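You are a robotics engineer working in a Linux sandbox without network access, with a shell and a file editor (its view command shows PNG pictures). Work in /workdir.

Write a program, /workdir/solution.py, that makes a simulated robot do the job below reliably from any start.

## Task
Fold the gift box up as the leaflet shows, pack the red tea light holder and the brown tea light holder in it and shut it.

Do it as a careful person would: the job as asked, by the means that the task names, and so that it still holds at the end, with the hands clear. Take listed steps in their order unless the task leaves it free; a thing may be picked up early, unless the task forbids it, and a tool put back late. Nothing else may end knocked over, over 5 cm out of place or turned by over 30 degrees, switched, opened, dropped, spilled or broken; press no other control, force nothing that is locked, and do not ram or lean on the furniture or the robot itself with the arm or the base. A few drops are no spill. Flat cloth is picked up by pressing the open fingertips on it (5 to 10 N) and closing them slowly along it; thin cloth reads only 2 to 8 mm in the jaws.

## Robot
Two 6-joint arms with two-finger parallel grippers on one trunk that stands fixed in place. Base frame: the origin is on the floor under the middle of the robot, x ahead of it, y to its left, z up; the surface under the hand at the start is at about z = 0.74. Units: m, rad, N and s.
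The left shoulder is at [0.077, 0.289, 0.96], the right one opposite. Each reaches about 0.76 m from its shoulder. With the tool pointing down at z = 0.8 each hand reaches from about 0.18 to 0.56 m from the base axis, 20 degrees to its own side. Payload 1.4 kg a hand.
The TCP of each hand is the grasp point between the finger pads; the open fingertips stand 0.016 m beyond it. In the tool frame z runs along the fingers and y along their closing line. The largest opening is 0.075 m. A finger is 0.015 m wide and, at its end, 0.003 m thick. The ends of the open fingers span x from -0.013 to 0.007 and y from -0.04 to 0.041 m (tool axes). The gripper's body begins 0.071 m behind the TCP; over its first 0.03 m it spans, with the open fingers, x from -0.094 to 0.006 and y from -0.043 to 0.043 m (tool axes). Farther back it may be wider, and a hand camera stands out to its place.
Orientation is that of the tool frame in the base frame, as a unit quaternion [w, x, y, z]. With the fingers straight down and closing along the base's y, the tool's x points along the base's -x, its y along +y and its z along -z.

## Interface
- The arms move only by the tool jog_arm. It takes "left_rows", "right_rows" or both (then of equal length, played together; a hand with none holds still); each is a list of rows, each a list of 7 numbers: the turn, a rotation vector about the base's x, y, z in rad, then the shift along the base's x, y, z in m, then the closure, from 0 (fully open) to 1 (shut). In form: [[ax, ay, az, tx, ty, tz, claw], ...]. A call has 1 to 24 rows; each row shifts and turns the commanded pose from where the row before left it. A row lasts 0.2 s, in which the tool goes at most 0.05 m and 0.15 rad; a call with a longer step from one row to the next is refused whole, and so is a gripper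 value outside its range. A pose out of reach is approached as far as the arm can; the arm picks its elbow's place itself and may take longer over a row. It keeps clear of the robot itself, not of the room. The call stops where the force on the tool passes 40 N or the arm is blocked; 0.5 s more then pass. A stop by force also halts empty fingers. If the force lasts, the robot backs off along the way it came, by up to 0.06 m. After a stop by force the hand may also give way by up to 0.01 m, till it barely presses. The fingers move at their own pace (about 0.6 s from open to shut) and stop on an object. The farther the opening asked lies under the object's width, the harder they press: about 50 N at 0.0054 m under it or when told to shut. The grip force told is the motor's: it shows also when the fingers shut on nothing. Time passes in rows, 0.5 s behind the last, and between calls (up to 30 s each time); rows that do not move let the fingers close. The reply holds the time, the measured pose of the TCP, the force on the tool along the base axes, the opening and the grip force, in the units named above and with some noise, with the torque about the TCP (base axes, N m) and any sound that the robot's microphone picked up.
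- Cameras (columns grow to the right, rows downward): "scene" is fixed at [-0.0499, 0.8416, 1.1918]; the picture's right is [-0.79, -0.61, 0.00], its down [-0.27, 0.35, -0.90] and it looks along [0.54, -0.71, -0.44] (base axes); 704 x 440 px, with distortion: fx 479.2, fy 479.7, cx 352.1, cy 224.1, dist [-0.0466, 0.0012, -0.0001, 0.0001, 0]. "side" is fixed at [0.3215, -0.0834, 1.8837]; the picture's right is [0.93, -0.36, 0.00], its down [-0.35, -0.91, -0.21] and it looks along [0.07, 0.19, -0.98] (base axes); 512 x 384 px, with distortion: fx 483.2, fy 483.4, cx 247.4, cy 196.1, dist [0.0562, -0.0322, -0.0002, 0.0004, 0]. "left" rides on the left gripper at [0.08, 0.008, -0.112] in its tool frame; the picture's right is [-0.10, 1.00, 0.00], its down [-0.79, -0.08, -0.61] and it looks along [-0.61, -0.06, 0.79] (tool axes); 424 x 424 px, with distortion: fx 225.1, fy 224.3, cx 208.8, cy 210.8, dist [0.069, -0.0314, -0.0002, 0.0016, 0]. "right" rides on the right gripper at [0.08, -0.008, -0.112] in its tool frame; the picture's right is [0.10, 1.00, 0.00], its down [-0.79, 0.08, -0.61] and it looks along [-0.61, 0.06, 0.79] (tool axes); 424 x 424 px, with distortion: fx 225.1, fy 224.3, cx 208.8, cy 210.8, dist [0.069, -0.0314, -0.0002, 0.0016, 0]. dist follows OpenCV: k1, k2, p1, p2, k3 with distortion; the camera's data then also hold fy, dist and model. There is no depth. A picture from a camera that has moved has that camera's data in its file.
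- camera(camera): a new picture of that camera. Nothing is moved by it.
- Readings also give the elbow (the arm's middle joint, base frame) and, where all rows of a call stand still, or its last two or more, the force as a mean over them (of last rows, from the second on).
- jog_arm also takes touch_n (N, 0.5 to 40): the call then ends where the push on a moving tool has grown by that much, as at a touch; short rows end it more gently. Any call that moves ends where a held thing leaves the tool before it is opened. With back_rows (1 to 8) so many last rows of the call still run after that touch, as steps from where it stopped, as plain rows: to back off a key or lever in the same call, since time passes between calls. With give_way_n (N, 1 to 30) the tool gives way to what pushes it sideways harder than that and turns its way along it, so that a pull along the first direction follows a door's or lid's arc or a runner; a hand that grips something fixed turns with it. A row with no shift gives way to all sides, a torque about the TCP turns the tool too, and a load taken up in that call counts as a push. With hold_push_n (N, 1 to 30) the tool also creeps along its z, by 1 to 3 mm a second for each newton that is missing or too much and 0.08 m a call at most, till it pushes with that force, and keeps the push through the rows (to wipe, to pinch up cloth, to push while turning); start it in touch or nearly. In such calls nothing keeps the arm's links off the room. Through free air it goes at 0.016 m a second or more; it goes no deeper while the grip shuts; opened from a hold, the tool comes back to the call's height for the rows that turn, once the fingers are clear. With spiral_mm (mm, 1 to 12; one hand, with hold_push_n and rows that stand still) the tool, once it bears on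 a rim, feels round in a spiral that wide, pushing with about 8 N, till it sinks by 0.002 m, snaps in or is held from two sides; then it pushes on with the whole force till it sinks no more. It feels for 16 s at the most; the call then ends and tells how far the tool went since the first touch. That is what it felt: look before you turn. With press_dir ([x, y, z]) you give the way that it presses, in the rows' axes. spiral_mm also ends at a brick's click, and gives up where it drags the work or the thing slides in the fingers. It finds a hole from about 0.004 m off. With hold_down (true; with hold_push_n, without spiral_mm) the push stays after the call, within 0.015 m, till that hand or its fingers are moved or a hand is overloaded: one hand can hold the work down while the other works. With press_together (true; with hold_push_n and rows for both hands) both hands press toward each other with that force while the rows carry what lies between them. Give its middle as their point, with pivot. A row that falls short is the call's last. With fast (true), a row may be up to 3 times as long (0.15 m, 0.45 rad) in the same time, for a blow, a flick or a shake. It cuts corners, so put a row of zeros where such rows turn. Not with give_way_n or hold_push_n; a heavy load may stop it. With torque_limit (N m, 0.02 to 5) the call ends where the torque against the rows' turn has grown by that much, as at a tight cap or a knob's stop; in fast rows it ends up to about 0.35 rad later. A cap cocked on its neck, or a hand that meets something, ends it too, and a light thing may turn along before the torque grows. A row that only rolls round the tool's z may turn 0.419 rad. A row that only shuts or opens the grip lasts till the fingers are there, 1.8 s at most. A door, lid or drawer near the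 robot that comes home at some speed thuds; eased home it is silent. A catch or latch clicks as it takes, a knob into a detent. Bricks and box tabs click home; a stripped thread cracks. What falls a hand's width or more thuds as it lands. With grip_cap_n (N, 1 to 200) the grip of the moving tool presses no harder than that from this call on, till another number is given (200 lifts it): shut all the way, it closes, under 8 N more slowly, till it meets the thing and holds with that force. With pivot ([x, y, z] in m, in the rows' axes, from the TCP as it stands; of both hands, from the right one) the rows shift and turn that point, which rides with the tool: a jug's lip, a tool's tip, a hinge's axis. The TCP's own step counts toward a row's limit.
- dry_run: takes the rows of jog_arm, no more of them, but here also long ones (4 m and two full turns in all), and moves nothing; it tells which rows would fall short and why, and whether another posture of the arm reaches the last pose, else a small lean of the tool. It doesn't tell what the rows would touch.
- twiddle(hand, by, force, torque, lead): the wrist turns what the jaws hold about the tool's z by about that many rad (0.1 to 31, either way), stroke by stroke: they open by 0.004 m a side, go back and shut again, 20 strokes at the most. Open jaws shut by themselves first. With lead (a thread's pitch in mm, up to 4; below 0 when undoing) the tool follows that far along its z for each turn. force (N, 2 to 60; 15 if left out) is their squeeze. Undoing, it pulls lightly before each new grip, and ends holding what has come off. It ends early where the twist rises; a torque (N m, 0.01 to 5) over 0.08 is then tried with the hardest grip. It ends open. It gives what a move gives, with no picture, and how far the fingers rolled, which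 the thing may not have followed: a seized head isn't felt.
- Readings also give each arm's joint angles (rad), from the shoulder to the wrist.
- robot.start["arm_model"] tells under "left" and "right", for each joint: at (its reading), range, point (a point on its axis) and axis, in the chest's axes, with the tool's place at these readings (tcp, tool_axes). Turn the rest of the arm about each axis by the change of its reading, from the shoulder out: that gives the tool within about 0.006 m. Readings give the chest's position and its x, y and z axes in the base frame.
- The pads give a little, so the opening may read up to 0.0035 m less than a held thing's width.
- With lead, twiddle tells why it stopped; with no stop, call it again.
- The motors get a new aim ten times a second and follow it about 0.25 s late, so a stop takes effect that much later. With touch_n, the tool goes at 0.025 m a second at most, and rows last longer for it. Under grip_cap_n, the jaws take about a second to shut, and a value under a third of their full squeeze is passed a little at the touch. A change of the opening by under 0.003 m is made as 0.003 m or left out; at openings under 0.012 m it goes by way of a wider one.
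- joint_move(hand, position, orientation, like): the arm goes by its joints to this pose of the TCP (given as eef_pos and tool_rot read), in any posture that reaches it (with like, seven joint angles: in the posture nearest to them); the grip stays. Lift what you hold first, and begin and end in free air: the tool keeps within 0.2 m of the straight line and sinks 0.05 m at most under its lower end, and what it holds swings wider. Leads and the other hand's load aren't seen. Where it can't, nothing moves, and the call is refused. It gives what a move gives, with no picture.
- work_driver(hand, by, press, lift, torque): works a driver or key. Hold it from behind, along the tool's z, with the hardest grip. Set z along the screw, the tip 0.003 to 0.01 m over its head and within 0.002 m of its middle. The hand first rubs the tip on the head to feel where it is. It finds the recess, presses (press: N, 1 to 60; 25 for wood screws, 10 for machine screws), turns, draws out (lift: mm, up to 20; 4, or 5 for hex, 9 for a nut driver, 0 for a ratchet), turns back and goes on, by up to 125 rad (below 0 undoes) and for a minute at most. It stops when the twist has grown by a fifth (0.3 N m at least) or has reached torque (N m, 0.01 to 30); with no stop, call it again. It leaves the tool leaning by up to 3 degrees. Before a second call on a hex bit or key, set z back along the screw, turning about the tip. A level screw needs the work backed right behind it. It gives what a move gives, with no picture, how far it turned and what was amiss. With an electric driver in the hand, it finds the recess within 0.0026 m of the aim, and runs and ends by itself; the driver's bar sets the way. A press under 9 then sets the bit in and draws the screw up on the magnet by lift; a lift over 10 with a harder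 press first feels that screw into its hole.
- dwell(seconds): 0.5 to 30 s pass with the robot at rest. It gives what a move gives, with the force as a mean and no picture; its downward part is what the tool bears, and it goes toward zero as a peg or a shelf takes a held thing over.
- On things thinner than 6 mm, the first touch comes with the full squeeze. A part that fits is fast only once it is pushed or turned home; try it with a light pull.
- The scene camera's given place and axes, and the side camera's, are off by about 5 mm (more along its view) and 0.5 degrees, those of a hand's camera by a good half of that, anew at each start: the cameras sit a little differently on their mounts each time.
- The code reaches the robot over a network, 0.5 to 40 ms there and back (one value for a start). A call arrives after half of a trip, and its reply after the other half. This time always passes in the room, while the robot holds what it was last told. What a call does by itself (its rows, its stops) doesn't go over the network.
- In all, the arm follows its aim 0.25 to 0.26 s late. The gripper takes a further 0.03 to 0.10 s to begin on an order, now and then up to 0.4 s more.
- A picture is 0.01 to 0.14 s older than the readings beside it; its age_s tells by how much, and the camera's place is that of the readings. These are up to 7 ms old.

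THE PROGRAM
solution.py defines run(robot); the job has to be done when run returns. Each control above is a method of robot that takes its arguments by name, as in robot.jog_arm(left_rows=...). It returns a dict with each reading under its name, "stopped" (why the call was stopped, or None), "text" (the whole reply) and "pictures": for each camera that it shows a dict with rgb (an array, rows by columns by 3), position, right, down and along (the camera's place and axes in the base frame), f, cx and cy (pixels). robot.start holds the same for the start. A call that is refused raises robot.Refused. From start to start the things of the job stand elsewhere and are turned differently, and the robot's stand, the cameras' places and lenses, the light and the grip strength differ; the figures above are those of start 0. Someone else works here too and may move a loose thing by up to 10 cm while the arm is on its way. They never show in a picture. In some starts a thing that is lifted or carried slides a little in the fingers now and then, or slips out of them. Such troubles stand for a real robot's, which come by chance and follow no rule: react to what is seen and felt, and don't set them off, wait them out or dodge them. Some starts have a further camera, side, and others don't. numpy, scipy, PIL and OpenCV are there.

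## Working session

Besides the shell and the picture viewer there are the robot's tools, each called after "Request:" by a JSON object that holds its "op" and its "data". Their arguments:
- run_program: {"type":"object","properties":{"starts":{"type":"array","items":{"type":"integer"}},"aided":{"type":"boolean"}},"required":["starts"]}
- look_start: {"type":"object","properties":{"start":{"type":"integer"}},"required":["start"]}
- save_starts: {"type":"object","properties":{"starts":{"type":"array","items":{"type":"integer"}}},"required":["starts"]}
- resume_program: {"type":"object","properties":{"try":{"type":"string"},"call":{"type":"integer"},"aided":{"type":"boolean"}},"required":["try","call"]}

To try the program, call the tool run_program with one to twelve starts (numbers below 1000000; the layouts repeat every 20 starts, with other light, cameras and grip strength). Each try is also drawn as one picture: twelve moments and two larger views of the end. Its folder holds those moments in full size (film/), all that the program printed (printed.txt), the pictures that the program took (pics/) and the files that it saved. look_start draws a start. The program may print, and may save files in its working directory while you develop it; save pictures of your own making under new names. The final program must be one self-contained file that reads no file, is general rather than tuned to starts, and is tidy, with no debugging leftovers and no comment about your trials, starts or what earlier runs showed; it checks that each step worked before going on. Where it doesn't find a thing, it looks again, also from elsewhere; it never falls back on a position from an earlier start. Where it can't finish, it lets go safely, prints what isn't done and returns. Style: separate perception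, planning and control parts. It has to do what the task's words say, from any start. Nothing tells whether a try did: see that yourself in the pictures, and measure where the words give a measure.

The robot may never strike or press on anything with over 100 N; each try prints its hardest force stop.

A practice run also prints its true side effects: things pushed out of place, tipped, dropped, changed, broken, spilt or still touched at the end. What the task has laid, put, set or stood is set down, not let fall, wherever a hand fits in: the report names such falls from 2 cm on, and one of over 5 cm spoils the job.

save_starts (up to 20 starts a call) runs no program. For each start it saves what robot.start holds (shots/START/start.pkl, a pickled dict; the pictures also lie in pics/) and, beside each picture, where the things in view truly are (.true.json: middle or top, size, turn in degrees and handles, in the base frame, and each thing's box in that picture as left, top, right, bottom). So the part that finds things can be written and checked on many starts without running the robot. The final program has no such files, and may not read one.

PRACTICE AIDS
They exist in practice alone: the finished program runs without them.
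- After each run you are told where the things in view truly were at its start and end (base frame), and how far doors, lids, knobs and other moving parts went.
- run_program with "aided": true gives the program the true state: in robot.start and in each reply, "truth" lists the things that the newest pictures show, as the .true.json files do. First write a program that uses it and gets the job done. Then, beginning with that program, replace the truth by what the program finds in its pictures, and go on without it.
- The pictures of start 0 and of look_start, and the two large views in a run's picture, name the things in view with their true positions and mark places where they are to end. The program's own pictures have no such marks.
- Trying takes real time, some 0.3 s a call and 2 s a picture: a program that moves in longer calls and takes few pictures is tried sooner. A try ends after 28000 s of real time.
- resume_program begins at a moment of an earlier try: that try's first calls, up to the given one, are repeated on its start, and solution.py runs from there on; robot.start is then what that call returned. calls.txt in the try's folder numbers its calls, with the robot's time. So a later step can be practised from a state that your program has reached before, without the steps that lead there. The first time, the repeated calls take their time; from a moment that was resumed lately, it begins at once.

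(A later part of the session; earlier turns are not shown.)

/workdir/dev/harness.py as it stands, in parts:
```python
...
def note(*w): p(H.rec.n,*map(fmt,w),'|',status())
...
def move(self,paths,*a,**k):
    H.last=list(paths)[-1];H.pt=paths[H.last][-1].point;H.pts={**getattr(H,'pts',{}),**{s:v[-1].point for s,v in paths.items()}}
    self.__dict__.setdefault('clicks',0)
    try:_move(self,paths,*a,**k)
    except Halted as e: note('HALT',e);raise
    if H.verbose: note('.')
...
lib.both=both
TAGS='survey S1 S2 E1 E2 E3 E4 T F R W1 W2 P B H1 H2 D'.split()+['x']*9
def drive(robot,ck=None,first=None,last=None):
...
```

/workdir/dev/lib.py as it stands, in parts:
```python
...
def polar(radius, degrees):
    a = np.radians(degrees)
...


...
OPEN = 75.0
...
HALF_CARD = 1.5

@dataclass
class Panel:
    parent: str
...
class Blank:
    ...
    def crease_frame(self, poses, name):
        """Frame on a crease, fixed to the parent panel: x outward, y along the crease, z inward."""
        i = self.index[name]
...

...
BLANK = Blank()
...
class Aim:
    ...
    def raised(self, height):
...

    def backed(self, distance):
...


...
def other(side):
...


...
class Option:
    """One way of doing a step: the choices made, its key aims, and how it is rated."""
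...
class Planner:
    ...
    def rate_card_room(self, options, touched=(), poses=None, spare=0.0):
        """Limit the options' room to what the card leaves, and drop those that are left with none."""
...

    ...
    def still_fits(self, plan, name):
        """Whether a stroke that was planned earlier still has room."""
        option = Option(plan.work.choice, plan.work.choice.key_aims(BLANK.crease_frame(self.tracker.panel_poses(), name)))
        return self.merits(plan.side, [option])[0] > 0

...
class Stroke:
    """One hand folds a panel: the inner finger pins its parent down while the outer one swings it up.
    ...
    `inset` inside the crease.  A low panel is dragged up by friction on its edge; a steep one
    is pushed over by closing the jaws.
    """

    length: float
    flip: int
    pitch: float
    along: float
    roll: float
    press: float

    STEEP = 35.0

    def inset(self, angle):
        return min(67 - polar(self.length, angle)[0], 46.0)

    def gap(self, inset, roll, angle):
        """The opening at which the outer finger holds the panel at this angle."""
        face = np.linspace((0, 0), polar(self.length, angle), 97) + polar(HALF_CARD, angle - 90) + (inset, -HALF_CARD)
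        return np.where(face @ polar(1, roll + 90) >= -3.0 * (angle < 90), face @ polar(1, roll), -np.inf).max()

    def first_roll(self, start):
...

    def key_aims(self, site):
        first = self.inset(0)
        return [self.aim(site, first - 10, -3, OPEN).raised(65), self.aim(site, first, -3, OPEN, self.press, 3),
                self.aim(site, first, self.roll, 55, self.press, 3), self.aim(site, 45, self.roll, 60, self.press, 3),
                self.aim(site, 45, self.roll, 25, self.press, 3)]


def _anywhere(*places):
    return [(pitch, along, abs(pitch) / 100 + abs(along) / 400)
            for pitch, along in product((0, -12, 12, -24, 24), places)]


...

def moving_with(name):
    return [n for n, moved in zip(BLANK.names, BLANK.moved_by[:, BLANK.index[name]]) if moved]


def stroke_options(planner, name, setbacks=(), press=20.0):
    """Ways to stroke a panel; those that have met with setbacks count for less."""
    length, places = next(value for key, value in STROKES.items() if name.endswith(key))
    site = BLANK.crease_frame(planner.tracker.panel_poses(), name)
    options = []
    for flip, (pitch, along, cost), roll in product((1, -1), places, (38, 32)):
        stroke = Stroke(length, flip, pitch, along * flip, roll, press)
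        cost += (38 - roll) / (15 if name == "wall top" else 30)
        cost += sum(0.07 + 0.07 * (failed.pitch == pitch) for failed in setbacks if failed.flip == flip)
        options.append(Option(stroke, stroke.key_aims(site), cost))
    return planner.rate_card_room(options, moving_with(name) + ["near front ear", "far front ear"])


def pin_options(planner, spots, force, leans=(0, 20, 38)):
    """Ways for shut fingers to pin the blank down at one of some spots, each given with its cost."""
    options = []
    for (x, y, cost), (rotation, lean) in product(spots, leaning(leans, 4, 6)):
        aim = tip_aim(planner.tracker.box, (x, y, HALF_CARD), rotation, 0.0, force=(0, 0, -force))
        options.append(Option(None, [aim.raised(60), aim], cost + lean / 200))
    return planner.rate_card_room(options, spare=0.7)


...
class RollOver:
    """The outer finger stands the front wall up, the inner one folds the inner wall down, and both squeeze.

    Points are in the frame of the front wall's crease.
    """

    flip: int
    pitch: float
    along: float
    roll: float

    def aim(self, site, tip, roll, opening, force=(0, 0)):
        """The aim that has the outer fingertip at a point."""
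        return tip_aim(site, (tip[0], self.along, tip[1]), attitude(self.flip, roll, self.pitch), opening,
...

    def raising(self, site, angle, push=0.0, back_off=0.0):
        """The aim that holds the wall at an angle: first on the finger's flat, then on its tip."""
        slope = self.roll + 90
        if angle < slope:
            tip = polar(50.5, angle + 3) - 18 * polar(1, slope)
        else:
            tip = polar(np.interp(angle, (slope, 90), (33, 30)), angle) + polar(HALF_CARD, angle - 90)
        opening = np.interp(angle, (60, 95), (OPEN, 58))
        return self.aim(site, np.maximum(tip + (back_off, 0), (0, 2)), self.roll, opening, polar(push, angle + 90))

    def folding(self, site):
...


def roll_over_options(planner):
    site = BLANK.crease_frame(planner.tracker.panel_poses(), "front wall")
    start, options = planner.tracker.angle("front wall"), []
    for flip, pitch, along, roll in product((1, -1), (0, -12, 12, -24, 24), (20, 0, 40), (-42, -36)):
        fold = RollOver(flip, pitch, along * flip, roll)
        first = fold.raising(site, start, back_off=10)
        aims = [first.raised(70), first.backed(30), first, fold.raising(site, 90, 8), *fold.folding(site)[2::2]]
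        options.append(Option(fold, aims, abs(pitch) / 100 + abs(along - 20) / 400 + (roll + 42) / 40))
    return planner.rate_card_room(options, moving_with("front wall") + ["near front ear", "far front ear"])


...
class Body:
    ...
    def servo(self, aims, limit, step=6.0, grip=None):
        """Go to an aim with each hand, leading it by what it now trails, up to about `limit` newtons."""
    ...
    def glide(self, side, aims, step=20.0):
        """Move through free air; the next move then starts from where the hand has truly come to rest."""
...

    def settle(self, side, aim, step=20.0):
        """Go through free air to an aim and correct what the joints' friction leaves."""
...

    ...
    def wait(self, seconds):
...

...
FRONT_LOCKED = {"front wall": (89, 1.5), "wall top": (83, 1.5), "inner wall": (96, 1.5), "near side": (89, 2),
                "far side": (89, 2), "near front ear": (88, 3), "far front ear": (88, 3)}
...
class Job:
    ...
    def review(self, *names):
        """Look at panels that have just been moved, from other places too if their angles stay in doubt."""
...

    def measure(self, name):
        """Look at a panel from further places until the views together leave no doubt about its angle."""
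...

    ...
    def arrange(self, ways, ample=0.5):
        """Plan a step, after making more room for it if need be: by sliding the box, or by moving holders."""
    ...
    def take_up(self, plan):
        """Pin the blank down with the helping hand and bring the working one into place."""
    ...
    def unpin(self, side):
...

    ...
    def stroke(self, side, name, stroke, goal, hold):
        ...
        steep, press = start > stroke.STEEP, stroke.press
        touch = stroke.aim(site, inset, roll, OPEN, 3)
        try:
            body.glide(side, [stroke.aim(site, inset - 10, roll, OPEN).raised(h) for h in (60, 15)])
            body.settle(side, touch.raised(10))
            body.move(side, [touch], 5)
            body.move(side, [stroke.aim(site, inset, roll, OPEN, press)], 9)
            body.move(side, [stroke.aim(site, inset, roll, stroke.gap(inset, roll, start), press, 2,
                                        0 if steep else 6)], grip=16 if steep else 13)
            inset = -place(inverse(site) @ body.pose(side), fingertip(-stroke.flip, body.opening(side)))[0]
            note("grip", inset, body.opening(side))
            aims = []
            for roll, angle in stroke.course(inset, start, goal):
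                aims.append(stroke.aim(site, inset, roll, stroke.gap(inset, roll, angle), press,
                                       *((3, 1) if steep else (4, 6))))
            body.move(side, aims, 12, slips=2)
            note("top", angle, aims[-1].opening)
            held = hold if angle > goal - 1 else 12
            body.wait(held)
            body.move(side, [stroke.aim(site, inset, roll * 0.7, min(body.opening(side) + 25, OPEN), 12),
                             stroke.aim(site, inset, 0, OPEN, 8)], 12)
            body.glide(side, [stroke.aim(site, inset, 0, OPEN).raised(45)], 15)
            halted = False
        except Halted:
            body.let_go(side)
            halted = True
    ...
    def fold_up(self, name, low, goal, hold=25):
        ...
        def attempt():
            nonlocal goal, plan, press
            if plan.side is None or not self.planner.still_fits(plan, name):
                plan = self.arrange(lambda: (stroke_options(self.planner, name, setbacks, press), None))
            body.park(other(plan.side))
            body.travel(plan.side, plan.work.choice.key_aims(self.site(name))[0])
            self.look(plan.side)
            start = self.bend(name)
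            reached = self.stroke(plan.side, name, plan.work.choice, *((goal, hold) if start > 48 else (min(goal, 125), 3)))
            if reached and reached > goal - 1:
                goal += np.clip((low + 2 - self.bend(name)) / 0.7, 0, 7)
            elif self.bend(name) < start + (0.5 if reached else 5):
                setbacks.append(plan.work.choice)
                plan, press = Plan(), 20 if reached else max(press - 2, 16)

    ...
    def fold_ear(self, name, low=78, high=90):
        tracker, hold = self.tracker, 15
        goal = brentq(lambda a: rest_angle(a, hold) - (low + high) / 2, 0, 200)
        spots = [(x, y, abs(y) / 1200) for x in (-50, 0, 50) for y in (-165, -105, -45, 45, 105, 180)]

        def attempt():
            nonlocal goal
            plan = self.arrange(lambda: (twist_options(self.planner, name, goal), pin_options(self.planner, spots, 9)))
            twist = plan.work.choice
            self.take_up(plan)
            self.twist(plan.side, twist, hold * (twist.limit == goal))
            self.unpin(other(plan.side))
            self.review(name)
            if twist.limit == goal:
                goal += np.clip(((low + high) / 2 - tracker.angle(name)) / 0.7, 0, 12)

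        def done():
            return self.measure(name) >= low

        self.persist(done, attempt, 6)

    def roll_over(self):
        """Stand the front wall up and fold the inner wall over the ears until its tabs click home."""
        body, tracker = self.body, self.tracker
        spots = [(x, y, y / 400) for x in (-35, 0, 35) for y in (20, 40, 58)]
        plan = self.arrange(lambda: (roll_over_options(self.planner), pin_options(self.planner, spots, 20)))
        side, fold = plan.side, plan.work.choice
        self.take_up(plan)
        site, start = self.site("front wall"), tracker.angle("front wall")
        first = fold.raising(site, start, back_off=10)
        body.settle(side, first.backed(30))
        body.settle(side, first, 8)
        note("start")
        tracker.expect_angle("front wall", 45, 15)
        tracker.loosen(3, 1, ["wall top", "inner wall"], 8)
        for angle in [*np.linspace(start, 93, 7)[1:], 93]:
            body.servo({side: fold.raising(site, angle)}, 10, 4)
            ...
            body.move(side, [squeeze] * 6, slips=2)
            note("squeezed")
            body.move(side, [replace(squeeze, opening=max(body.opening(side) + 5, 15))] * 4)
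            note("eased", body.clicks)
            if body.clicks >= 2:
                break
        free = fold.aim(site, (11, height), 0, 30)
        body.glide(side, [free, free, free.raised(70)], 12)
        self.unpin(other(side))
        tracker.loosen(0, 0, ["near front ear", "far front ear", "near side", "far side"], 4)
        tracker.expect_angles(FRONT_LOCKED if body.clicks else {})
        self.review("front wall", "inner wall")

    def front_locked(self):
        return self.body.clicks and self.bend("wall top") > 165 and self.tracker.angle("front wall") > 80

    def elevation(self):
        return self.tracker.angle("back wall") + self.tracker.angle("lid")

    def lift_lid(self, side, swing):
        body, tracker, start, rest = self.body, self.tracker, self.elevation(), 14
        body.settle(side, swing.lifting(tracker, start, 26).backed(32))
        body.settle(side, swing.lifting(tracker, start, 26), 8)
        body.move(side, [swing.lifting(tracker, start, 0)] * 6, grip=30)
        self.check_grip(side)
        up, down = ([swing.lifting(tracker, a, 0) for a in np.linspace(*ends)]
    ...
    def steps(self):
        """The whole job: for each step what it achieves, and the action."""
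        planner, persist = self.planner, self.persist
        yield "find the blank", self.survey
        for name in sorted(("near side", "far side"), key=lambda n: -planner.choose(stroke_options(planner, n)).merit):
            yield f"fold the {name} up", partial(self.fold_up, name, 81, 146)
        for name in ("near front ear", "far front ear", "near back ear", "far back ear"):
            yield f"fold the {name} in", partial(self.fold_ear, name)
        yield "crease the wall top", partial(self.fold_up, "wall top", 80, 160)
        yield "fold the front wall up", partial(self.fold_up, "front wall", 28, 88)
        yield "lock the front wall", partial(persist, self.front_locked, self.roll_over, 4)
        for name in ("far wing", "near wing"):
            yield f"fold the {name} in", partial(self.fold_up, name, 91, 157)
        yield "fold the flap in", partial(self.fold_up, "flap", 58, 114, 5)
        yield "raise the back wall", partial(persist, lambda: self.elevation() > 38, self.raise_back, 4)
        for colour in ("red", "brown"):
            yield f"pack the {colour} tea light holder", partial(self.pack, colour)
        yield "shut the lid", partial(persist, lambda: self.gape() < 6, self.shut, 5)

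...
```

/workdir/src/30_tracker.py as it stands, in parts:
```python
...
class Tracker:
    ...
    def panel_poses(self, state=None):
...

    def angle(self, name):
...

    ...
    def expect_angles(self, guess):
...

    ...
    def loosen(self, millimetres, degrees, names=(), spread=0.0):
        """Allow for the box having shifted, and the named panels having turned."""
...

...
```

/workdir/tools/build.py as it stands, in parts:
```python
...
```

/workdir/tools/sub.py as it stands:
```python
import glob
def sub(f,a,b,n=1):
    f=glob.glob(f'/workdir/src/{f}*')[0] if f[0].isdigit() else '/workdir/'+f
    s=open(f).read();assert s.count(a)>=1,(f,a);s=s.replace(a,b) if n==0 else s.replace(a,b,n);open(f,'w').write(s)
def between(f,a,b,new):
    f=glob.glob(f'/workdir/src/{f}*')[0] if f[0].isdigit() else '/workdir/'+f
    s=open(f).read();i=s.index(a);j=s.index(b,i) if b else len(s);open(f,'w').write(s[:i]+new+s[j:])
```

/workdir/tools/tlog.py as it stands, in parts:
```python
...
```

```bash
cd /workdir && cp -r src src_068
PYTHONPATH=tools python3 - <<'E'
from sub import *
sub('50','''    roll: float
    press: float

    STEEP = 35.0
''','''    roll: float
    press: float
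    grip: float

    STEEP = 35.0
''')
between('50','def _anywhere(*places):','def moving_with(name):','''# For each kind of panel: its length, the grip that drags it up, and places along its crease.  The grip on
# the wall top is light, as a hard one would buckle the next crease instead.
STROKES = {"side": (47.9, 13, (0, -25, 25, -50, 50)), "wing": (39.7, 13, (0, -15, 15)),
           "flap": (39.3, 13, (0, -30, 30)), "wall top": (52.0, 9, (0, -15, 15))}


''')
between('50','    length, places = next(value for key','def pin_options(','''    length, grip, places = next(value for key, value in STROKES.items() if name.endswith(key))
    site = BLANK.crease_frame(planner.tracker.panel_poses(), name)
    options = []
    for flip, pitch, along, roll in product((1, -1), (0, -12, 12, -24, 24), places, (38, 32)):
        stroke = Stroke(length, flip, pitch, along, roll, press, grip)
        cost = abs(pitch) / 100 + abs(along) / 400 + (38 - roll) / 30
        cost += sum(0.07 + 0.07 * (failed.pitch == pitch) for failed in setbacks if failed.flip == flip)
        options.append(Option(stroke, stroke.key_aims(site, name != "wall top"), cost))
    return planner.rate_card_room(options, moving_with(name) + ["near front ear", "far front ear"] * (name != "wall top"))


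''')
sub('50','''    def key_aims(self, site):
        first = self.inset(0)
        return [self.aim(site, first - 10, -3, OPEN).raised(65), self.aim(site, first, -3, OPEN, self.press, 3),
                self.aim(site, first, self.roll, 55, self.press, 3), self.aim(site, 45, self.roll, 60, self.press, 3),
                self.aim(site, 45, self.roll, 25, self.press, 3)]
''','''    def key_aims(self, site, all_the_way=True):
        first = self.inset(0)
        late = [self.aim(site, 45, self.roll, opening, self.press, 3) for opening in (60, 25) if all_the_way]
        return [self.aim(site, first - 10, -3, OPEN).raised(65), self.aim(site, first, -3, OPEN, self.press, 3),
                self.aim(site, first, self.roll, 55, self.press, 3), *late]
''')
sub('50','''        option = Option(plan.work.choice, plan.work.choice.key_aims(BLANK.crease_frame(self.tracker.panel_poses(), name)))
''','''        site = BLANK.crease_frame(self.tracker.panel_poses(), name)
        option = Option(plan.work.choice, plan.work.choice.key_aims(site)[:len(plan.work.aims)])
''')
sub('50','''    """The outer finger stands the front wall up, the inner one folds the inner wall down, and both squeeze.

    Points are in the frame of the front wall's crease.
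    """
''','''    """Two passes of one hand that make the double front wall.  Points are in the frame of its crease.

    In the first, the outer finger goes under the inner wall, stands the front wall up by it and bends
    it over.  In the second, that finger holds the front wall up while the inner one folds the inner
    wall down, and both squeeze.
    """
''')
sub('50','''    def raising(self, site, angle, push=0.0, back_off=0.0):
''','''    def bending(self, site, wall, bend, push=0.0, back_off=0.0):
        """The aim with the outer fingertip on the inner wall, at these angles of the front wall and of the fold."""
        tip = polar(48.2, wall) + polar(36, wall + bend) + polar(HALF_CARD + back_off, wall + bend - 90)
        roll = np.interp(bend, (85, 135), (self.roll, -10))
        return self.aim(site, np.maximum(tip, (-99, 1.5)), roll, 30, polar(push, wall + bend + 90))

    def approach(self, site, wall, bend):
        """Aims from free air to the inner wall; while that lies low they lead in under its edge."""
        x, z = polar(48.2, wall) + polar(52, wall + bend)
        if z > 40:
            return [self.bending(site, wall, bend, back_off=distance) for distance in (18, 4)]
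        return [self.aim(site, (x + offset, max(z - 20, 1.5)), self.roll, 30) for offset in (14, -9)]

    def sweep(self, site, wall, bend):
        """Aims that stand the front wall up and bend the inner wall over; the front wall gives a little at the end."""
        angles = [(a, bend + 12) for a in np.linspace(wall, 92, 9)[1:]]
        angles += [(np.interp(b, (95, 140), (92, 78)), b) for b in np.linspace(bend + 12, 140, 11)[1:]]
        return [self.bending(site, *pair) for pair in angles + angles[-1:]]

    def raising(self, site, angle, push=0.0, back_off=0.0):
''')
between('50','def roll_over_options(planner):','@dataclass\nclass Pinch','''def roll_over_options(planner, bend):
    """Ways to make the front wall; if the fold is not yet bent far, they have room for both passes."""
    site = BLANK.crease_frame(planner.tracker.panel_poses(), "front wall")
    wall, options = planner.tracker.angle("front wall"), []
    for flip, pitch, along, roll in product((1, -1), (0, -12, 12, -24, 24), (20, 0, 40), (-42, -36)):
        fold = RollOver(flip, pitch, along * flip, roll)
        first = fold.raising(site, max(wall, 30), back_off=10)
        aims = [first.raised(70), first.backed(30), first, fold.raising(site, 90, 8), *fold.folding(site)[2::2]]
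        if bend < RollOver.READY or wall < 25:
            first = fold.approach(site, wall, bend)[0]
            aims = [first.raised(70), first.backed(30), first, fold.bending(site, 92, 30, 7),
                    fold.bending(site, 92, 90, 7), *aims[3:]]
        options.append(Option(fold, aims, abs(pitch) / 100 + abs(along - 20) / 400 + (roll + 42) / 40))
    return planner.rate_card_room(options, moving_with("front wall") + ["near front ear", "far front ear"])


''')
sub('50','''    roll: float

    def aim(self, site, tip, roll, opening, force=(0, 0)):
''','''    roll: float

    READY = 68.0

    def aim(self, site, tip, roll, opening, force=(0, 0)):
''')
sub('70','grip=16 if steep else 13)','grip=16 if steep else stroke.grip)')
sub('70','held = hold if angle > goal - 1 else 12','held = hold if angle > goal - 1 or name == "wall top" else 12')
sub('70','*((goal, hold) if start > 48 else (min(goal, 125), 3)))','*((goal, hold) if start > 48 or goal < 60 else (min(goal, 125), 3)))')
sub('70','for y in (-165, -105, -45, 45, 105, 180)]','for y in (-105, -45, 45, 105, 180)]')
between('70','    def roll_over(self):','        site, start = self.site("front wall"), tracker.angle("front wall")','''    def bend_over(self, side, fold):
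        """Stand the front wall up and bend the inner wall over it."""
        body, tracker = self.body, self.tracker
        where = self.site("front wall"), tracker.angle("front wall"), self.bend("wall top")
        clear, touching = fold.approach(*where)
        body.settle(side, clear.backed(30))
        body.settle(side, clear, 8)
        note("start")
        body.move(side, [touching], 5)
        note("under")
        tracker.expect_angles({"front wall": (48, 12), "wall top": (65, 15), "inner wall": (12, 6)})
        tracker.loosen(3, 1)
        for aim in fold.sweep(*where):
            body.servo({side: aim}, 11, 5)
            note("swept")
        body.wait(20)
        body.glide(side, [aim.raised(30), aim.raised(95)], 12)

    def roll_over(self, side, fold):
        """Hold the front wall up and fold the inner wall down behind the ears until its tabs click home."""
        body, tracker = self.body, self.tracker
''')
sub('70','''        self.unpin(other(side))
        tracker.loosen(0, 0, ["near front ear", "far front ear", "near side", "far side"], 4)
        tracker.expect_angles(FRONT_LOCKED if body.clicks else {})
        self.review("front wall", "inner wall")
''','''        tracker.expect_angles(FRONT_LOCKED if body.clicks else {})

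    def make_front(self):
        """Do the next pass on the front wall while the other hand pins the floor."""
        tracker, planner, bend = self.tracker, self.planner, self.bend("wall top")
        ready = bend >= RollOver.READY and tracker.angle("front wall") >= 25
        spots = [(x, y, y / 400) for x in (-35, 0, 35) for y in (20, 40, 58)]
        plan = self.arrange(lambda: (roll_over_options(planner, bend), pin_options(planner, spots, 20)))
        self.take_up(plan)
        tracker.loosen(0, 0, ["near front ear", "far front ear", "near side", "far side"], 3)
        (self.roll_over if ready else self.bend_over)(plan.side, plan.work.choice)
        self.unpin(other(plan.side))
        self.review("inner wall", "front wall")
        self.measure("wall top")
''')
sub('70','''        for name in ("near front ear", "far front ear", "near back ear", "far back ear"):
            yield f"fold the {name} in", partial(self.fold_ear, name)
        yield "crease the wall top", partial(self.fold_up, "wall top", 80, 160)
        yield "fold the front wall up", partial(self.fold_up, "front wall", 28, 88)
        yield "lock the front wall", partial(persist, self.front_locked, self.roll_over, 4)
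''','''        yield "lift the inner wall's edge off the table", partial(self.fold_up, "wall top", 11, 50, 20)
        for name in ("near front ear", "far front ear", "near back ear", "far back ear"):
            yield f"fold the {name} in", partial(self.fold_ear, name)
        yield "fold the front wall up and lock it", partial(persist, self.front_locked, self.make_front, 7)
''')
E
sed -i "s/TAGS='survey S1 S2 E1 E2 E3 E4 T F R W1/TAGS='survey S1 S2 T E1 E2 E3 E4 R W1/" dev/harness.py
python3 tools/build.py; cat src/30_tracker.py
```

```text
# ======================================================================================
# Perception
# ======================================================================================

class View:
    """One picture with its lens, and the filtered images that the searches use."""

    def __init__(self, picture):
        self.data = picture
        self.rgb = picture["rgb"].astype(np.float32)
        axes = np.array([picture["right"], picture["down"], picture["along"]]).T
        self.pose = frame(Rotation.from_matrix(axes).as_matrix(), 1000 * np.array(picture["position"]))
        self.usable = np.ones(self.rgb.shape[:2], np.uint8)
        soft = cv2.GaussianBlur(self.rgb, (0, 0), 0.8)
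        self.warmth = (soft[..., 0] - soft[..., 2]) / (soft[..., 0] + soft[..., 2] + 120)
        self.light = np.log(soft[..., 0] + 12)
        soft = np.log(cv2.GaussianBlur(self.rgb, (0, 0), 1.0) + 4)
        self.hue = soft[..., [0, 2]] - soft[..., [1]]
        self.redness = self.table = self.card = self.plain = self.wax = self.wood = None

    def table_colour(self):
        """Hue and lightness of the table, which is the greenest large area."""
        colours = np.dstack([self.hue, self.light])[(self.usable > 0) & (self.light > 3.7)][::7]
        colour = np.median(colours[colours[:, 0] <= np.percentile(colours[:, 0], 6)], 0)
        for _ in range(4):
            colour = np.median(colours[np.linalg.norm((colours - colour)[:, :2], axis=1) < 0.04], 0)
        return colour

    def classify(self, table_colour):
        """Sort the pixels by how their colour differs from the table's."""
        red, blue = np.moveaxis(self.hue - table_colour[:2], -1, 0)
        self.redness, shown = red, self.usable > 0
        self.table = shown & (np.hypot(red, blue / 1.4) < 0.052)
        self.card = shown & (red > 0.17) & (red < 0.4) & (abs(blue + 0.19 + 1.25 * (red - 0.245)) < 0.085)
        self.plain = cv2.dilate(np.uint8(self.card | self.table), np.ones((5, 5), np.uint8))
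        self.wax = shown & (np.hypot(red - 0.1, blue - 0.02) < 0.1) & (self.light > table_colour[2] + 0.25)
        self.wood = shown & ~self.card & (red + 0.5 * blue > 0.14) & ~self.wax

    def project(self, points):
        """Pixels of points given in the camera's frame."""
        p = self.data
        k1, k2, p1, p2, k3 = p["dist"]
        depth = np.maximum(points[..., 2], 1.0)
        x, y = points[..., 0] / depth, points[..., 1] / depth
        r = np.minimum(x * x + y * y, 2.0)
        gain = 1 + r * (k1 + r * (k2 + r * k3))
        return np.stack([p["f"] * (x * gain + 2 * p1 * x * y + p2 * (r + 2 * x * x)) + p["cx"],
                         p["fy"] * (y * gain + p1 * (r + 2 * y * y) + 2 * p2 * x * y) + p["cy"]], -1)

    def pixels(self, points):
        """Pixels of points given in the base frame."""
        return self.project(place(inverse(self.pose), points))

    def rays(self, pixels):
        p = self.data
        lens = np.array([[p["f"], 0, p["cx"]], [0, p["fy"], p["cy"]], [0, 0, 1.0]])
        flat = cv2.undistortPoints(np.asarray(pixels, float).reshape(-1, 1, 2), lens, np.array(p["dist"], float))
        return np.c_[flat.reshape(-1, 2), np.ones(len(flat))]

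    def on_plane(self, pixels, height):
        rays = self.rays(pixels) @ self.pose[:3, :3].T
        return self.pose[:3, 3] + rays * ((height - self.pose[2, 3]) / rays[:, 2:])

    def sample(self, image, pixels, order=1, outside=0):
        return map_coordinates(image, [pixels[..., 1], pixels[..., 0]], order=order, cval=outside)

    def from_above(self, image, centre, height, cell, count):
        """An image of this view redrawn on a level square of count by count cells; rows run along y."""
        steps = (np.arange(count) - count // 2) * cell
        x, y = np.meshgrid(centre[0] + steps, centre[1] + steps)
        pixels = self.pixels(np.dstack([x, y, np.full_like(x, height)])).astype(np.float32)
        return cv2.remap(image.astype(np.float32), pixels, None, cv2.INTER_LINEAR)


class HandView(View):
    """A picture from a hand's camera, with the arm's joint readings and the camera's place on the hand."""

    def __init__(self, picture, side, reading, hand):
        super().__init__(picture)
        self.side, self.reading = side, reading
        self.mount = self.given_mount = inverse(hand) @ self.pose

    def _hide(self, corners):
        hull = cv2.convexHull(self.project(carry(inverse(self.mount), corners)).clip(-2000, 2000).astype(np.int32))
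        cv2.fillConvexPoly(self.usable, hull, 0)
        cv2.polylines(self.usable, [hull], True, 0, 10)

    def hide_own_hand(self, opening):
        for finger in (-1, 1):
            corners = [(7, 0, 16), (7, 3, 16), (-5, 0, 16), (7, 11, -20), (7, 33, -60), (7, 0, -60),
                       (-40, 0, -20), (-40, 11, -20), (-90, 0, -56), (-90, 30, -56)]
            self._hide((corners + Y * opening / 2) * [1, finger, 1])
        self._hide([(x, y, z) for x in (8, -95) for y in (-50, 50) for z in (-61, -85)])
        self.usable[int(self.project(place(inverse(self.mount), (8, 0, -75)))[1]):] = 0

    def hide_spheres(self, centres, radii):
        for centre, radius in zip(carry(inverse(self.pose), centres), radii):
            if centre[2] > radius and np.hypot(*centre[:2]) < 1.6 * centre[2]:
                size = self.data["f"] * (radius + 8) * np.linalg.norm(centre) / centre[2] ** 2
                cv2.circle(self.usable, tuple(int(c) for c in self.project(centre)), int(size), 0, -1)


def find_fingertips(view):
    """Pixels of the two open fingers' tips, found where their dark outline ends."""
    grey, zoom, tips = cv2.GaussianBlur(view.rgb.max(2), (0, 0), 0.7), 4, []
    for finger in (-1, 1):
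        tip, root = view.project(carry(inverse(view.mount), [(4, finger * 38.5, 16), (2, finger * 39.5, -5)]))
        along, (left, top) = unit(tip - root), (int(tip[0]) - 22, int(tip[1]) - 20)
        patch = cv2.resize(grey[top:top + 50, left:left + 44], None, fx=zoom, fy=zoom,
                           interpolation=cv2.INTER_CUBIC)
        level, dark = cv2.threshold(patch.astype(np.uint8), 0, 1, cv2.THRESH_BINARY_INV + cv2.THRESH_OTSU)
        level = min(level, (np.median(patch[dark > 0]) + np.percentile(patch[dark == 0], 20)) / 2)
        labels = cv2.connectedComponents((patch < level).astype(np.uint8))[1]
        if not labels[-1].any():
            return None
        rows, columns = np.nonzero(labels == np.bincount(labels[-1][labels[-1] > 0]).argmax())
        outline = (np.c_[columns, rows] + 0.5) / zoom - 0.5 + (left, top)
        reach = outline @ along
        end = outline[reach > reach.max() - 1.5].mean(0)
        tips.append(end + along * (reach.max() - end @ along))
    return np.array(tips)


def mount_shift(view):
    """How far the camera sits from its given place on the hand; None if the tips are unclear."""
    seen = find_fingertips(view)
    if seen is None:
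        return None
    tips, shift = np.array([(TIP_X, -38.5, TIP_Z), (TIP_X, 38.5, TIP_Z)]), np.zeros(3)

    def miss(s):
        return (view.project(carry(inverse(view.mount), tips - s)) - seen).ravel()

    for _ in range(4):
        slope = np.array([miss(shift + step) - miss(shift) for step in np.eye(3)]).T
        shift -= np.linalg.solve(slope.T @ slope + 0.005 * np.eye(3), slope.T @ miss(shift) + 0.005 * shift)
    return shift if abs(miss(shift)).max() < 1.5 and np.linalg.norm(shift) < 22 else None


def behind_plate(eye, points):
    """Which points the robot's own base plate hides from an eye."""
    shares = (np.array(PLATE_HEIGHTS)[:, None] - points[:, 2]) / np.maximum(eye[2] - points[:, 2], 1)
    return ((points[:, 0] + shares * (eye[0] - points[:, 0]) < PLATE_FRONT + 8) & (shares > 0) & (shares < 1)).any(0)


class Edges:
    """The edges of the box that one view should show, and how each of them should look."""

    OUTLINE, DARK_BAND, SHADE_STEP, FLAT_CREASE, THIN_WALL = range(5)
    TRUST = np.array([1.0, 0.6, 0.4, 0.3, 0.5])
    IF_FOUND = np.array([2.0, 2.0, 1.2, 1.0, 1.5])
    IF_MISSING = np.array([-2.0, -1.0, -0.6, -0.4, -0.6])

    def __init__(self, view, poses, chosen=slice(None)):
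        panel, crease = BLANK.edge_panel[chosen], BLANK.edge_crease[chosen]
        eye, axes = view.pose[:3, 3], poses[panel, :3, :3]
        middle, out = place(poses[panel], BLANK.edge_point[chosen]), rotate(axes, BLANK.edge_out[chosen])
        normal, other = axes[..., 2], poses[BLANK.parent[panel], :3, 2]
        sight, along = unit(middle - eye), np.cross(normal, out)
        across = unit(np.cross(along, sight))
        across *= np.where(dot(across, out) < 0, -1, 1)[:, None]
        hits, shares = BLANK.first_hit(poses, eye, np.r_[middle, middle - 3 * across, middle + 4 * across])
        (_, inner, outer), share = hits.reshape(3, -1), shares[:len(panel)]
        distance = np.linalg.norm(middle - eye, axis=1)
        facing = -np.sign(dot(normal, sight))[:, None]
        flat = dot(normal, other) > 0.6
        cut_shown = (dot(out, sight) < 0) & (abs(dot(normal, across)) > 0.3)
        level_with = (dot(normal, poses[outer, :3, 2]) > 0.98) & (abs(shares[-len(panel):] - 1) * distance < 8)
        kind = np.select([(inner < 0) & (outer < 0), (inner < 0) | (outer < 0), panel == 0, crease & flat,
                          crease, cut_shown | level_with],
                         [self.THIN_WALL, self.OUTLINE, self.DARK_BAND, self.FLAT_CREASE,
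                          self.SHADE_STEP, self.DARK_BAND], self.SHADE_STEP)
        across *= np.where(inner < 0, -1, 1)[:, None]
        bisector = (normal + other) / np.maximum(1 + dot(normal, other), 0.7)[:, None]
        offset = np.select(
            [c[:, None] for c in (kind == self.THIN_WALL, crease & (kind == self.OUTLINE),
                                  crease & (dot(bisector, sight) < 0), crease,
                                  level_with & (kind == self.DARK_BAND), kind == self.DARK_BAND)],
            [0 * out, across, bisector, -unit(bisector), out + facing * normal, 0 * out], facing * normal)
        points = middle + HALF_CARD * offset
        local = place(inverse(view.pose), points)
        pixel = view.project(local)
        tangent = unit(view.pixels(points + along) - pixel)
        step = view.pixels(points + across) - pixel
        direction = tangent[:, ::-1] * (1, -1)
        direction *= np.sign(dot(direction, step))[:, None]
        scale = dot(direction, step)
        shown = ((np.minimum(share, 2) - 1) * distance > -3.5) & (local[:, 2] > 30) & (scale > 0.3)
        shown &= (abs(dot(along, sight)) < 0.95) & (view.sample(view.usable, pixel, 0) > 0)
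        shown &= ~behind_plate(eye, points)
        self.view, self.panel, self.kind = view, panel[shown], kind[shown]
        self.trust = (self.TRUST[kind] * np.clip(abs(dot(normal, sight)) / 0.33, 0.3, 1) ** 2)[shown]
        self.flat_point = place(inverse(poses)[panel], points)[shown]
        self.pixel, self.direction, self.scale = pixel[shown], direction[shown], scale[shown]

    def strength(self, reach):
        """Offsets across each edge, and how strongly the picture shows that edge at each (1: just seen)."""
        offsets = np.arange(-reach - 5, reach + 5.1, 0.5)
        line = self.pixel[:, None] + self.direction[:, None] * offsets[:, None]
        tangent = self.direction[:, None, ::-1] * (1, -1)
        warmth = np.mean([self.view.sample(self.view.warmth, line + k * tangent, 1, np.nan) for k in (-1.5, 0, 1.5)], 0)
        lights = np.array([self.view.sample(self.view.light, line + k * tangent, 1, np.nan) for k in range(-4, 5, 2)])
        light, flutes = lights.mean(0), np.diff(lights, axis=0).std(0)
        count = len(offsets) - 20

        def at(profile, pixels):
            return profile[:, 10 + 2 * pixels:10 + 2 * pixels + count]

        def valley(profile, width):
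            return np.minimum(at(profile, -width), at(profile, width)) - at(profile, 0)

        wide, step = (self.scale > 1.2)[:, None], abs(at(light, -1) - at(light, 1)) / 0.05
        looks = [(at(warmth, -1) - at(warmth, 1)) / 0.03,
                 np.maximum(np.where(wide, valley(light, 5), valley(light, 3)) / 0.07, valley(-flutes, 5) / 0.03),
                 step,
                 np.maximum(valley(light, 5) / 0.02, step),
                 np.where(wide, valley(-warmth, 5), valley(-warmth, 3)) / 0.025]
        strength = np.nan_to_num(np.choose(self.kind[:, None], looks))
        return offsets[10:-10], strength * self.view.sample(self.view.usable, line[:, 10:-10], 0)

    def match(self, reach):
        """Which edges were found within reach, and at which pixels."""
        offsets, strength = self.strength(reach + 0.5)
        before, here, after = strength[:, :-2], strength[:, 1:-1], strength[:, 2:]
        peak = (here > 1) & (here >= before) & (here >= after) & (before > 0) & (after > 0)
        merit = np.where(peak, np.minimum(here, 4) * (1 - 0.5 * abs(offsets[1:-1]) / reach), 0)
        rows, best = np.arange(len(merit)), merit.argmax(1)
        a, b, c = before[rows, best], here[rows, best], after[rows, best]
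        offset = offsets[1:-1][best] + 0.25 * np.clip((a - c) / np.minimum(a - 2 * b + c, -1e-9), -1, 1)
        return merit.max(1, initial=0) > 0, self.pixel + self.direction * offset[:, None]

    def uncovered(self):
        """Which edges have nothing foreign in front of them."""
        return self.view.sample(self.view.plain, self.pixel - 3 * self.direction, 0) > 0

    def support(self):
        """How strongly the picture bears these edges out where they stand; each spot of it counts once."""
        found, pixels = self.match(3.5)
        near = found * np.clip(1.25 - np.linalg.norm(pixels - self.pixel, axis=1) / 4, 0, 1)
        odds = near * self.IF_FOUND[self.kind] + (1 - near) * self.IF_MISSING[self.kind] * (0.3 + 0.7 * self.uncovered())
        cells = np.where(found[:, None], pixels, self.pixel) // 4 @ (1, 1000)
        order = np.argsort(-odds)
        return odds[order][np.unique(cells[order], return_index=True)[1]].sum()


def draw_box(poses, to_pixels, shape):
    """The box's silhouette in an image, given the mapping from points to its pixels."""
    image = np.zeros(shape, np.uint8)
    for pose, corners in zip(poses, BLANK.corners):
        cv2.fillPoly(image, [np.round(to_pixels(carry(pose, corners)).clip(-9999, 9999)).astype(np.int32)], 1)
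    return image


def overlap(view, poses):
    """How well the box's silhouette covers the card and spares the table, from 0 to 1."""
    box = draw_box(poses, view.pixels, view.usable.shape) > 0
    near = cv2.dilate(box.astype(np.uint8), np.ones((61, 61), np.uint8)) > 0
    return (box & view.card).sum() / (((box & view.table) | (near & view.card)).sum() + 300)


def search_box(views, poses, reach, turns):
    """The motion over the table, within reach and among the turns, that best lays the box on the card seen."""
    cell, count, middle = 4.0, 200, poses[0, :3, 3]
    margin, scores = int(reach / cell), 0

    def shadow(eye):
        def to_pixels(points):
            rays = points - eye
            ground = eye + rays * (middle[2] - eye[2]) / np.minimum(rays[:, 2:], -30)
            return (ground - middle)[:, :2] / cell + count // 2
        return to_pixels

    spins = pivot(spin(Z, turns), middle)
    for view in views:
        evidence = view.from_above(1.0 * view.card - view.table, middle, middle[2], cell, count + 2 * margin)
        drawings = [draw_box(motion @ poses, shadow(view.pose[:3, 3]), (count, count)) for motion in spins]
        scores += np.array([cv2.matchTemplate(evidence, d.astype(np.float32), cv2.TM_CCORR) for d in drawings])
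    k, row, column = np.unravel_index(scores.argmax(), scores.shape)
    return frame(origin=(cell * (column - margin), cell * (row - margin), 0)) @ spins[k]


class Tracker:
    """Keeps the box's pose, its fold angles and the arms' reading errors in one estimate.

    The state holds x, y and yaw of the box, an angle for each panel, six joint offsets for
    each arm and, for the hand that looked last, a small shift and turn that the offsets
    leave unexplained.
    """

    ANGLES = slice(3, 3 + len(BLANK.names))
    OFFSETS = {"left": slice(18, 24), "right": slice(24, 30)}
    SLACK = slice(30, 36)
    SLACK_SPREAD = np.r_[[0.008] * 3, [2.0] * 3]
    PIXEL_NOISE = 2.5
    GOOD_FIT = 0.58

    def __init__(self, arms):
        self.arms = arms
        self.state = np.zeros(36)
        self.covariance = np.diag(np.r_[100, 100, 1, [0.002] * 15, [0.04] * 12, self.SLACK_SPREAD] ** 2)
        self.correction = {side: np.eye(4) for side in SIDES}
        self.unsure = {}
        self.recent = []
        self.quality = 0.0

    @property
    def box(self):
        return self._box(self.state)

    @staticmethod
    def _box(state):
        return frame(turn(Z, state[2]), (state[0], state[1], TABLE + HALF_CARD))

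    def panel_poses(self, state=None):
        state = self.state if state is None else state
        return BLANK.fold(self._box(state), state[self.ANGLES])

    def angle(self, name):
        return np.degrees(self.state[3 + BLANK.index[name]])

    def doubt(self, name):
        i = 3 + BLANK.index[name]
        return np.degrees(np.sqrt(self.covariance[i, i]))

    def _restart(self, indices, values, spreads):
        self.state[indices] = values
        self.covariance[indices, :] = self.covariance[:, indices] = 0
        self.covariance[indices, indices] = np.square(spreads)

    def expect_angle(self, name, degrees, spread):
        self._restart([3 + BLANK.index[name]], np.radians(degrees), np.radians(spread))
        self.unsure.pop(name, None)
        self._disturb([name], spread)

    def expect_angles(self, guess):
        for name, (degrees, spread) in guess.items():
            self.expect_angle(name, degrees, spread)

    def expect_box(self, pose, millimetres, degrees):
        self._restart([0, 1, 2], (*pose[:2, 3], np.arctan2(pose[1, 0], pose[0, 0])),
                      (millimetres, millimetres, np.radians(degrees)))

    def _widen(self, millimetres, degrees, names=(), spread=0.0):
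        indices = [0, 1, 2] + [3 + BLANK.index[name] for name in names]
        self.covariance[indices, indices] += np.r_[millimetres, millimetres,
                                                   np.radians([degrees] + [spread] * len(names))] ** 2

    def _disturb(self, names, spread):
        self.recent = []
        self.unsure.update({name: (self.angle(name), spread) for name in names if spread >= 4})

    def loosen(self, millimetres, degrees, names=(), spread=0.0):
        """Allow for the box having shifted, and the named panels having turned."""
        self._widen(millimetres, degrees, names, spread)
        self._disturb(names, spread)

    def hand_pose(self, side, reading):
        """Where a hand truly is at these joint readings."""
        return self.correction[side] @ self.arms[side].pose(reading + self.state[self.OFFSETS[side]])

    def joints_for(self, side, pose):
        """The true joint angles and the readings at which a hand stands at this pose."""
        q = self.arms[side].solve(inverse(self.correction[side]) @ pose)
        return q, q - self.state[self.OFFSETS[side]]

    def camera_pose(self, view):
        return self.hand_pose(view.side, view.reading) @ view.mount

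    def _place_camera(self, state, view):
        """Give a view the pose that a state implies; returns the hand's pose."""
        pose, slack = self.arms[view.side].pose(view.reading + state[self.OFFSETS[view.side]]), state[self.SLACK]
        hand = frame(Rotation.from_rotvec(slack[:3]).as_matrix() @ pose[:3, :3], pose[:3, 3] + slack[3:])
        view.pose = hand @ view.mount
        return hand

    def _linearise(self, state, edges, targets):
        """Misses of the matched edges in pixels, and their slopes along the state."""
        view, poses, offsets = edges.view, self.panel_poses(state), self.OFFSETS[edges.view.side]
        hand = self._place_camera(state, view)
        points = place(poses[edges.panel], edges.flat_point)
        pixel = view.pixels(points)
        pull = np.stack([dot(view.pixels(points + step) - pixel, edges.direction) for step in np.eye(3)], 1)
        moment = np.cross(points, pull)

        def turning(axes, through):
            return moment @ axes.T - pull @ np.cross(axes, through).T

        slopes = np.zeros((len(points), len(state)))
        slopes[:, :2], slopes[:, 2:3] = pull[:, :2], turning(Z[None], poses[0, :3, 3])
        slopes[:, self.ANGLES] = BLANK.moved_by[edges.panel] * turning(
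            rotate(poses[:, :3, :3], BLANK.axis), place(poses, BLANK.origin))
        slopes[:, offsets] = -turning(*self.arms[view.side].joint_lines(view.reading + state[offsets]))
        slopes[:, self.SLACK] = -np.c_[turning(np.eye(3), hand[:3, 3]), pull]
        return dot(pixel - targets, edges.direction), slopes

    def _pull(self, state, edges, targets, weight, scale, prior):
        """Draw the edges to their targets, discounting misses beyond a scale; returns state and information."""
        for _ in range(4):
            miss, slopes = self._linearise(state, edges, targets)
            weighted = slopes.T * weight / (1 + (miss / scale) ** 2)
            information = prior + weighted @ slopes
            state = state - np.linalg.solve(information, weighted @ miss + prior @ (state - self.state))
        self._place_camera(state, edges.view)
        return state, information

    def _settle(self, state, reaches, view, prior, trust):
        self._place_camera(state, view)
        for reach in reaches:
            edges = Edges(view, self.panel_poses(state))
            found, targets = edges.match(reach)
            weight = found * edges.trust * trust[edges.panel] / self.PIXEL_NOISE ** 2
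            if reach > 8:
                weight *= np.where(edges.kind == edges.OUTLINE, 1, 0.1)
            state, information = self._pull(state, edges, targets, weight, max(0.7, reach / 4), prior)
        return state, information

    def _scan(self, state, views, name):
        """The angle of a panel that some views bear out best, and its lead over any quite different one."""
        i, (expected, spread) = BLANK.index[name], self.unsure[name]
        beyond = [BLANK.index[n] for n in self.unsure if n != name and BLANK.moved_by[BLANK.index[n], i]]
        chosen = (BLANK.moved_by[:, i] & ~BLANK.moved_by[:, beyond].any(1))[BLANK.edge_panel]
        lever = max(((BLANK.edge_point[chosen] - BLANK.origin[i]) @ BLANK.outward[i]).max(), 45)
        reach, step = min(3 * spread, 50), max(80 / lever, 0.6)
        trials = np.arange(max(expected - reach, -60 if name.endswith("ear") else -3), expected + reach, step)
        trial, merits = state.copy(), -((trials - expected) / spread) ** 2 * 2
        for k, trial[3 + i] in enumerate(np.radians(trials)):
            poses = inverse(self._box(trial)) @ self.panel_poses(trial)
            merits[k] += sum(Edges(view, box @ poses, chosen).support() for view, box in views)
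        merits = np.convolve(np.pad(merits, 1, "edge"), (0.25, 0.5, 0.25), "valid")
        best = trials[merits.argmax()]
        return best, merits.max() - merits[abs(trials - best) > 7].max(initial=-np.inf)

    def _searched(self, reach, view, prior):
        """The likeliest state in which the box covers the card that the view shows."""
        poses = self.panel_poses()
        self._place_camera(self.state, view)
        for share in (1, 0.4, 0.15):
            poses = search_box([view], poses, share * reach, np.linspace(-1, 1, 13) * share * reach / 4) @ poses
        edges = Edges(view, poses)
        return self._pull(self.state, edges, edges.pixel, 1 / self.PIXEL_NOISE ** 2, np.inf, prior)[0]

    def _sure_panels(self):
        return ~BLANK.moved_by[:, [BLANK.index[name] for name in self.unsure]].any(1)

    def _share_found(self, state, view, panels):
        """How much of these panels' plain edges the view shows where a state puts them."""
        edges = Edges(view, self.panel_poses(state), panels[BLANK.edge_panel])
        found = edges.match(2.0)[0]
        weight = edges.trust * (edges.kind <= edges.DARK_BAND) * np.where(found | edges.uncovered(), 1, 0.3)
        return weight @ found / (weight.sum() + 5)

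    def _fit_box(self, view, search):
        """Fit the panels whose angles are known: near where they are expected, or else after a search."""
        sure, fits, tight = self._sure_panels(), [], self.covariance.copy()
        for reaches, around in (((10, 6), 0), ((28, 20, 12, 7), 0), ((10, 6), 60), ((20, 12, 7), 60)):
            self.covariance = tight.copy()
            self._widen(around / 2, around / 8)
            prior = np.linalg.inv(self.covariance)
            first = self._searched(max(around, search), view, prior) if around or search else self.state
            state = self._settle(first, (*reaches, 4), view, prior, 0.03 + 0.97 * sure)[0]
            support = Edges(view, self.panel_poses(state), sure[BLANK.edge_panel]).support()
            fits.append((support - around / 4, state, self.covariance))
            if self._share_found(state, view, sure) > 0.85:
                break
        _, state, self.covariance = max(fits, key=lambda fit: fit[0])
        self._place_camera(state, view)
        return state

    def _suspect(self, state, view):
        """Mark the panels as unsure whose plain edges are missing from the view."""
        edges = Edges(view, self.panel_poses(state), self._sure_panels()[BLANK.edge_panel])
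        plain = (edges.kind <= edges.DARK_BAND) & (edges.trust > 0.5) & edges.uncovered()
        missing = ~edges.match(3.0)[0]
        for i, name in enumerate(BLANK.names):
            own = missing[plain & (edges.panel == i)]
            raised = self.panel_poses(state)[i, 2, 2] < 0.995
            if raised and len(own) >= 10 and own.mean() > 0.7:
                self.unsure.setdefault("wall top" if name == "inner wall" else name, (self.angle(name), 15))

    def observe(self, view, search=0.0):
        """Fit the estimate to a hand camera's view, if need be searching so far round for the box.

        Tells whether most of the outline is found where the fit puts it; a poor fit is not taken over.
        """
        self._restart(np.arange(30, 36), 0, self.SLACK_SPREAD)
        self._widen(0.5, 0.15, [name for name in BLANK.names if abs(self.angle(name)) > 5], 0.5)
        before, side = deepcopy((self.state, self.covariance, self.unsure)), view.side
        state = self._fit_box(view, search)
        self._suspect(state, view)
        views, settled = self.recent[-2:] + [(view, self._box(state))], []
        for name in sorted(self.unsure, key=BLANK.index.get):
            degrees, lead = self._scan(state, views, name)
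            state[3 + BLANK.index[name]] = np.radians(degrees)
            self._restart([3 + BLANK.index[name]], np.radians(degrees), np.radians(2.0 if lead > 12 else 5.0))
            if len(views) > 1 and lead > 25:
                settled.append(name)
        everything = np.ones(len(BLANK.names), bool)
        state, information = self._settle(state, (4, 3, 2.5), view, np.linalg.inv(self.covariance), everything)
        self.quality = self._share_found(state, view, everything)
        if self.quality > self.GOOD_FIT:
            self.state, self.covariance = state, np.linalg.inv(information)
            self.correction[side] = self._place_camera(state, view) @ inverse(
                self.arms[side].pose(view.reading + state[self.OFFSETS[side]]))
            self.recent.append((view, self.box))
            self.unsure = {name: prior for name, prior in self.unsure.items() if name not in settled}
        else:
            self.state, self.covariance, self.unsure = before
        view.pose = self.camera_pose(view)
        return self.quality > self.GOOD_FIT

    def observe_either(self, view, guesses, search):
        """Observe a view under each of some guesses at the angles and keep the best; tells whether it fits."""
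        start, outcomes = (self.state, self.covariance, self.correction, self.unsure), []
        for guess in guesses:
            self.state, self.covariance, self.correction, self.unsure = deepcopy(start)
            self.expect_angles(guess)
            merit = self.observe(view, search) * self.quality * overlap(view, self.panel_poses())
            outcomes.append((merit, self.state, self.covariance, self.correction, self.unsure))
        merit, *best = max(outcomes, key=lambda outcome: outcome[0])
        self.state, self.covariance, self.correction, self.unsure = best if merit > 0.5 else start
        self.recent, view.pose = [], self.camera_pose(view)
        return merit > 0.5

    def doubt_after(self, view, names):
        """The greatest doubt about the named angles that a view from these joint readings would leave."""
        self._place_camera(self.state, view)
        edges = Edges(view, self.panel_poses())
        slopes = self._linearise(self.state, edges, edges.pixel)[1]
        weight = edges.trust ** 3 / self.PIXEL_NOISE ** 2
        covariance = self.covariance + np.diag(np.r_[np.zeros(30), self.SLACK_SPREAD ** 2])
        variances = np.diag(np.linalg.inv(np.linalg.inv(covariance) + slopes.T * weight @ slopes))
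        return np.degrees(np.sqrt(variances[[3 + BLANK.index[name] for name in names]])).max(initial=0)
```

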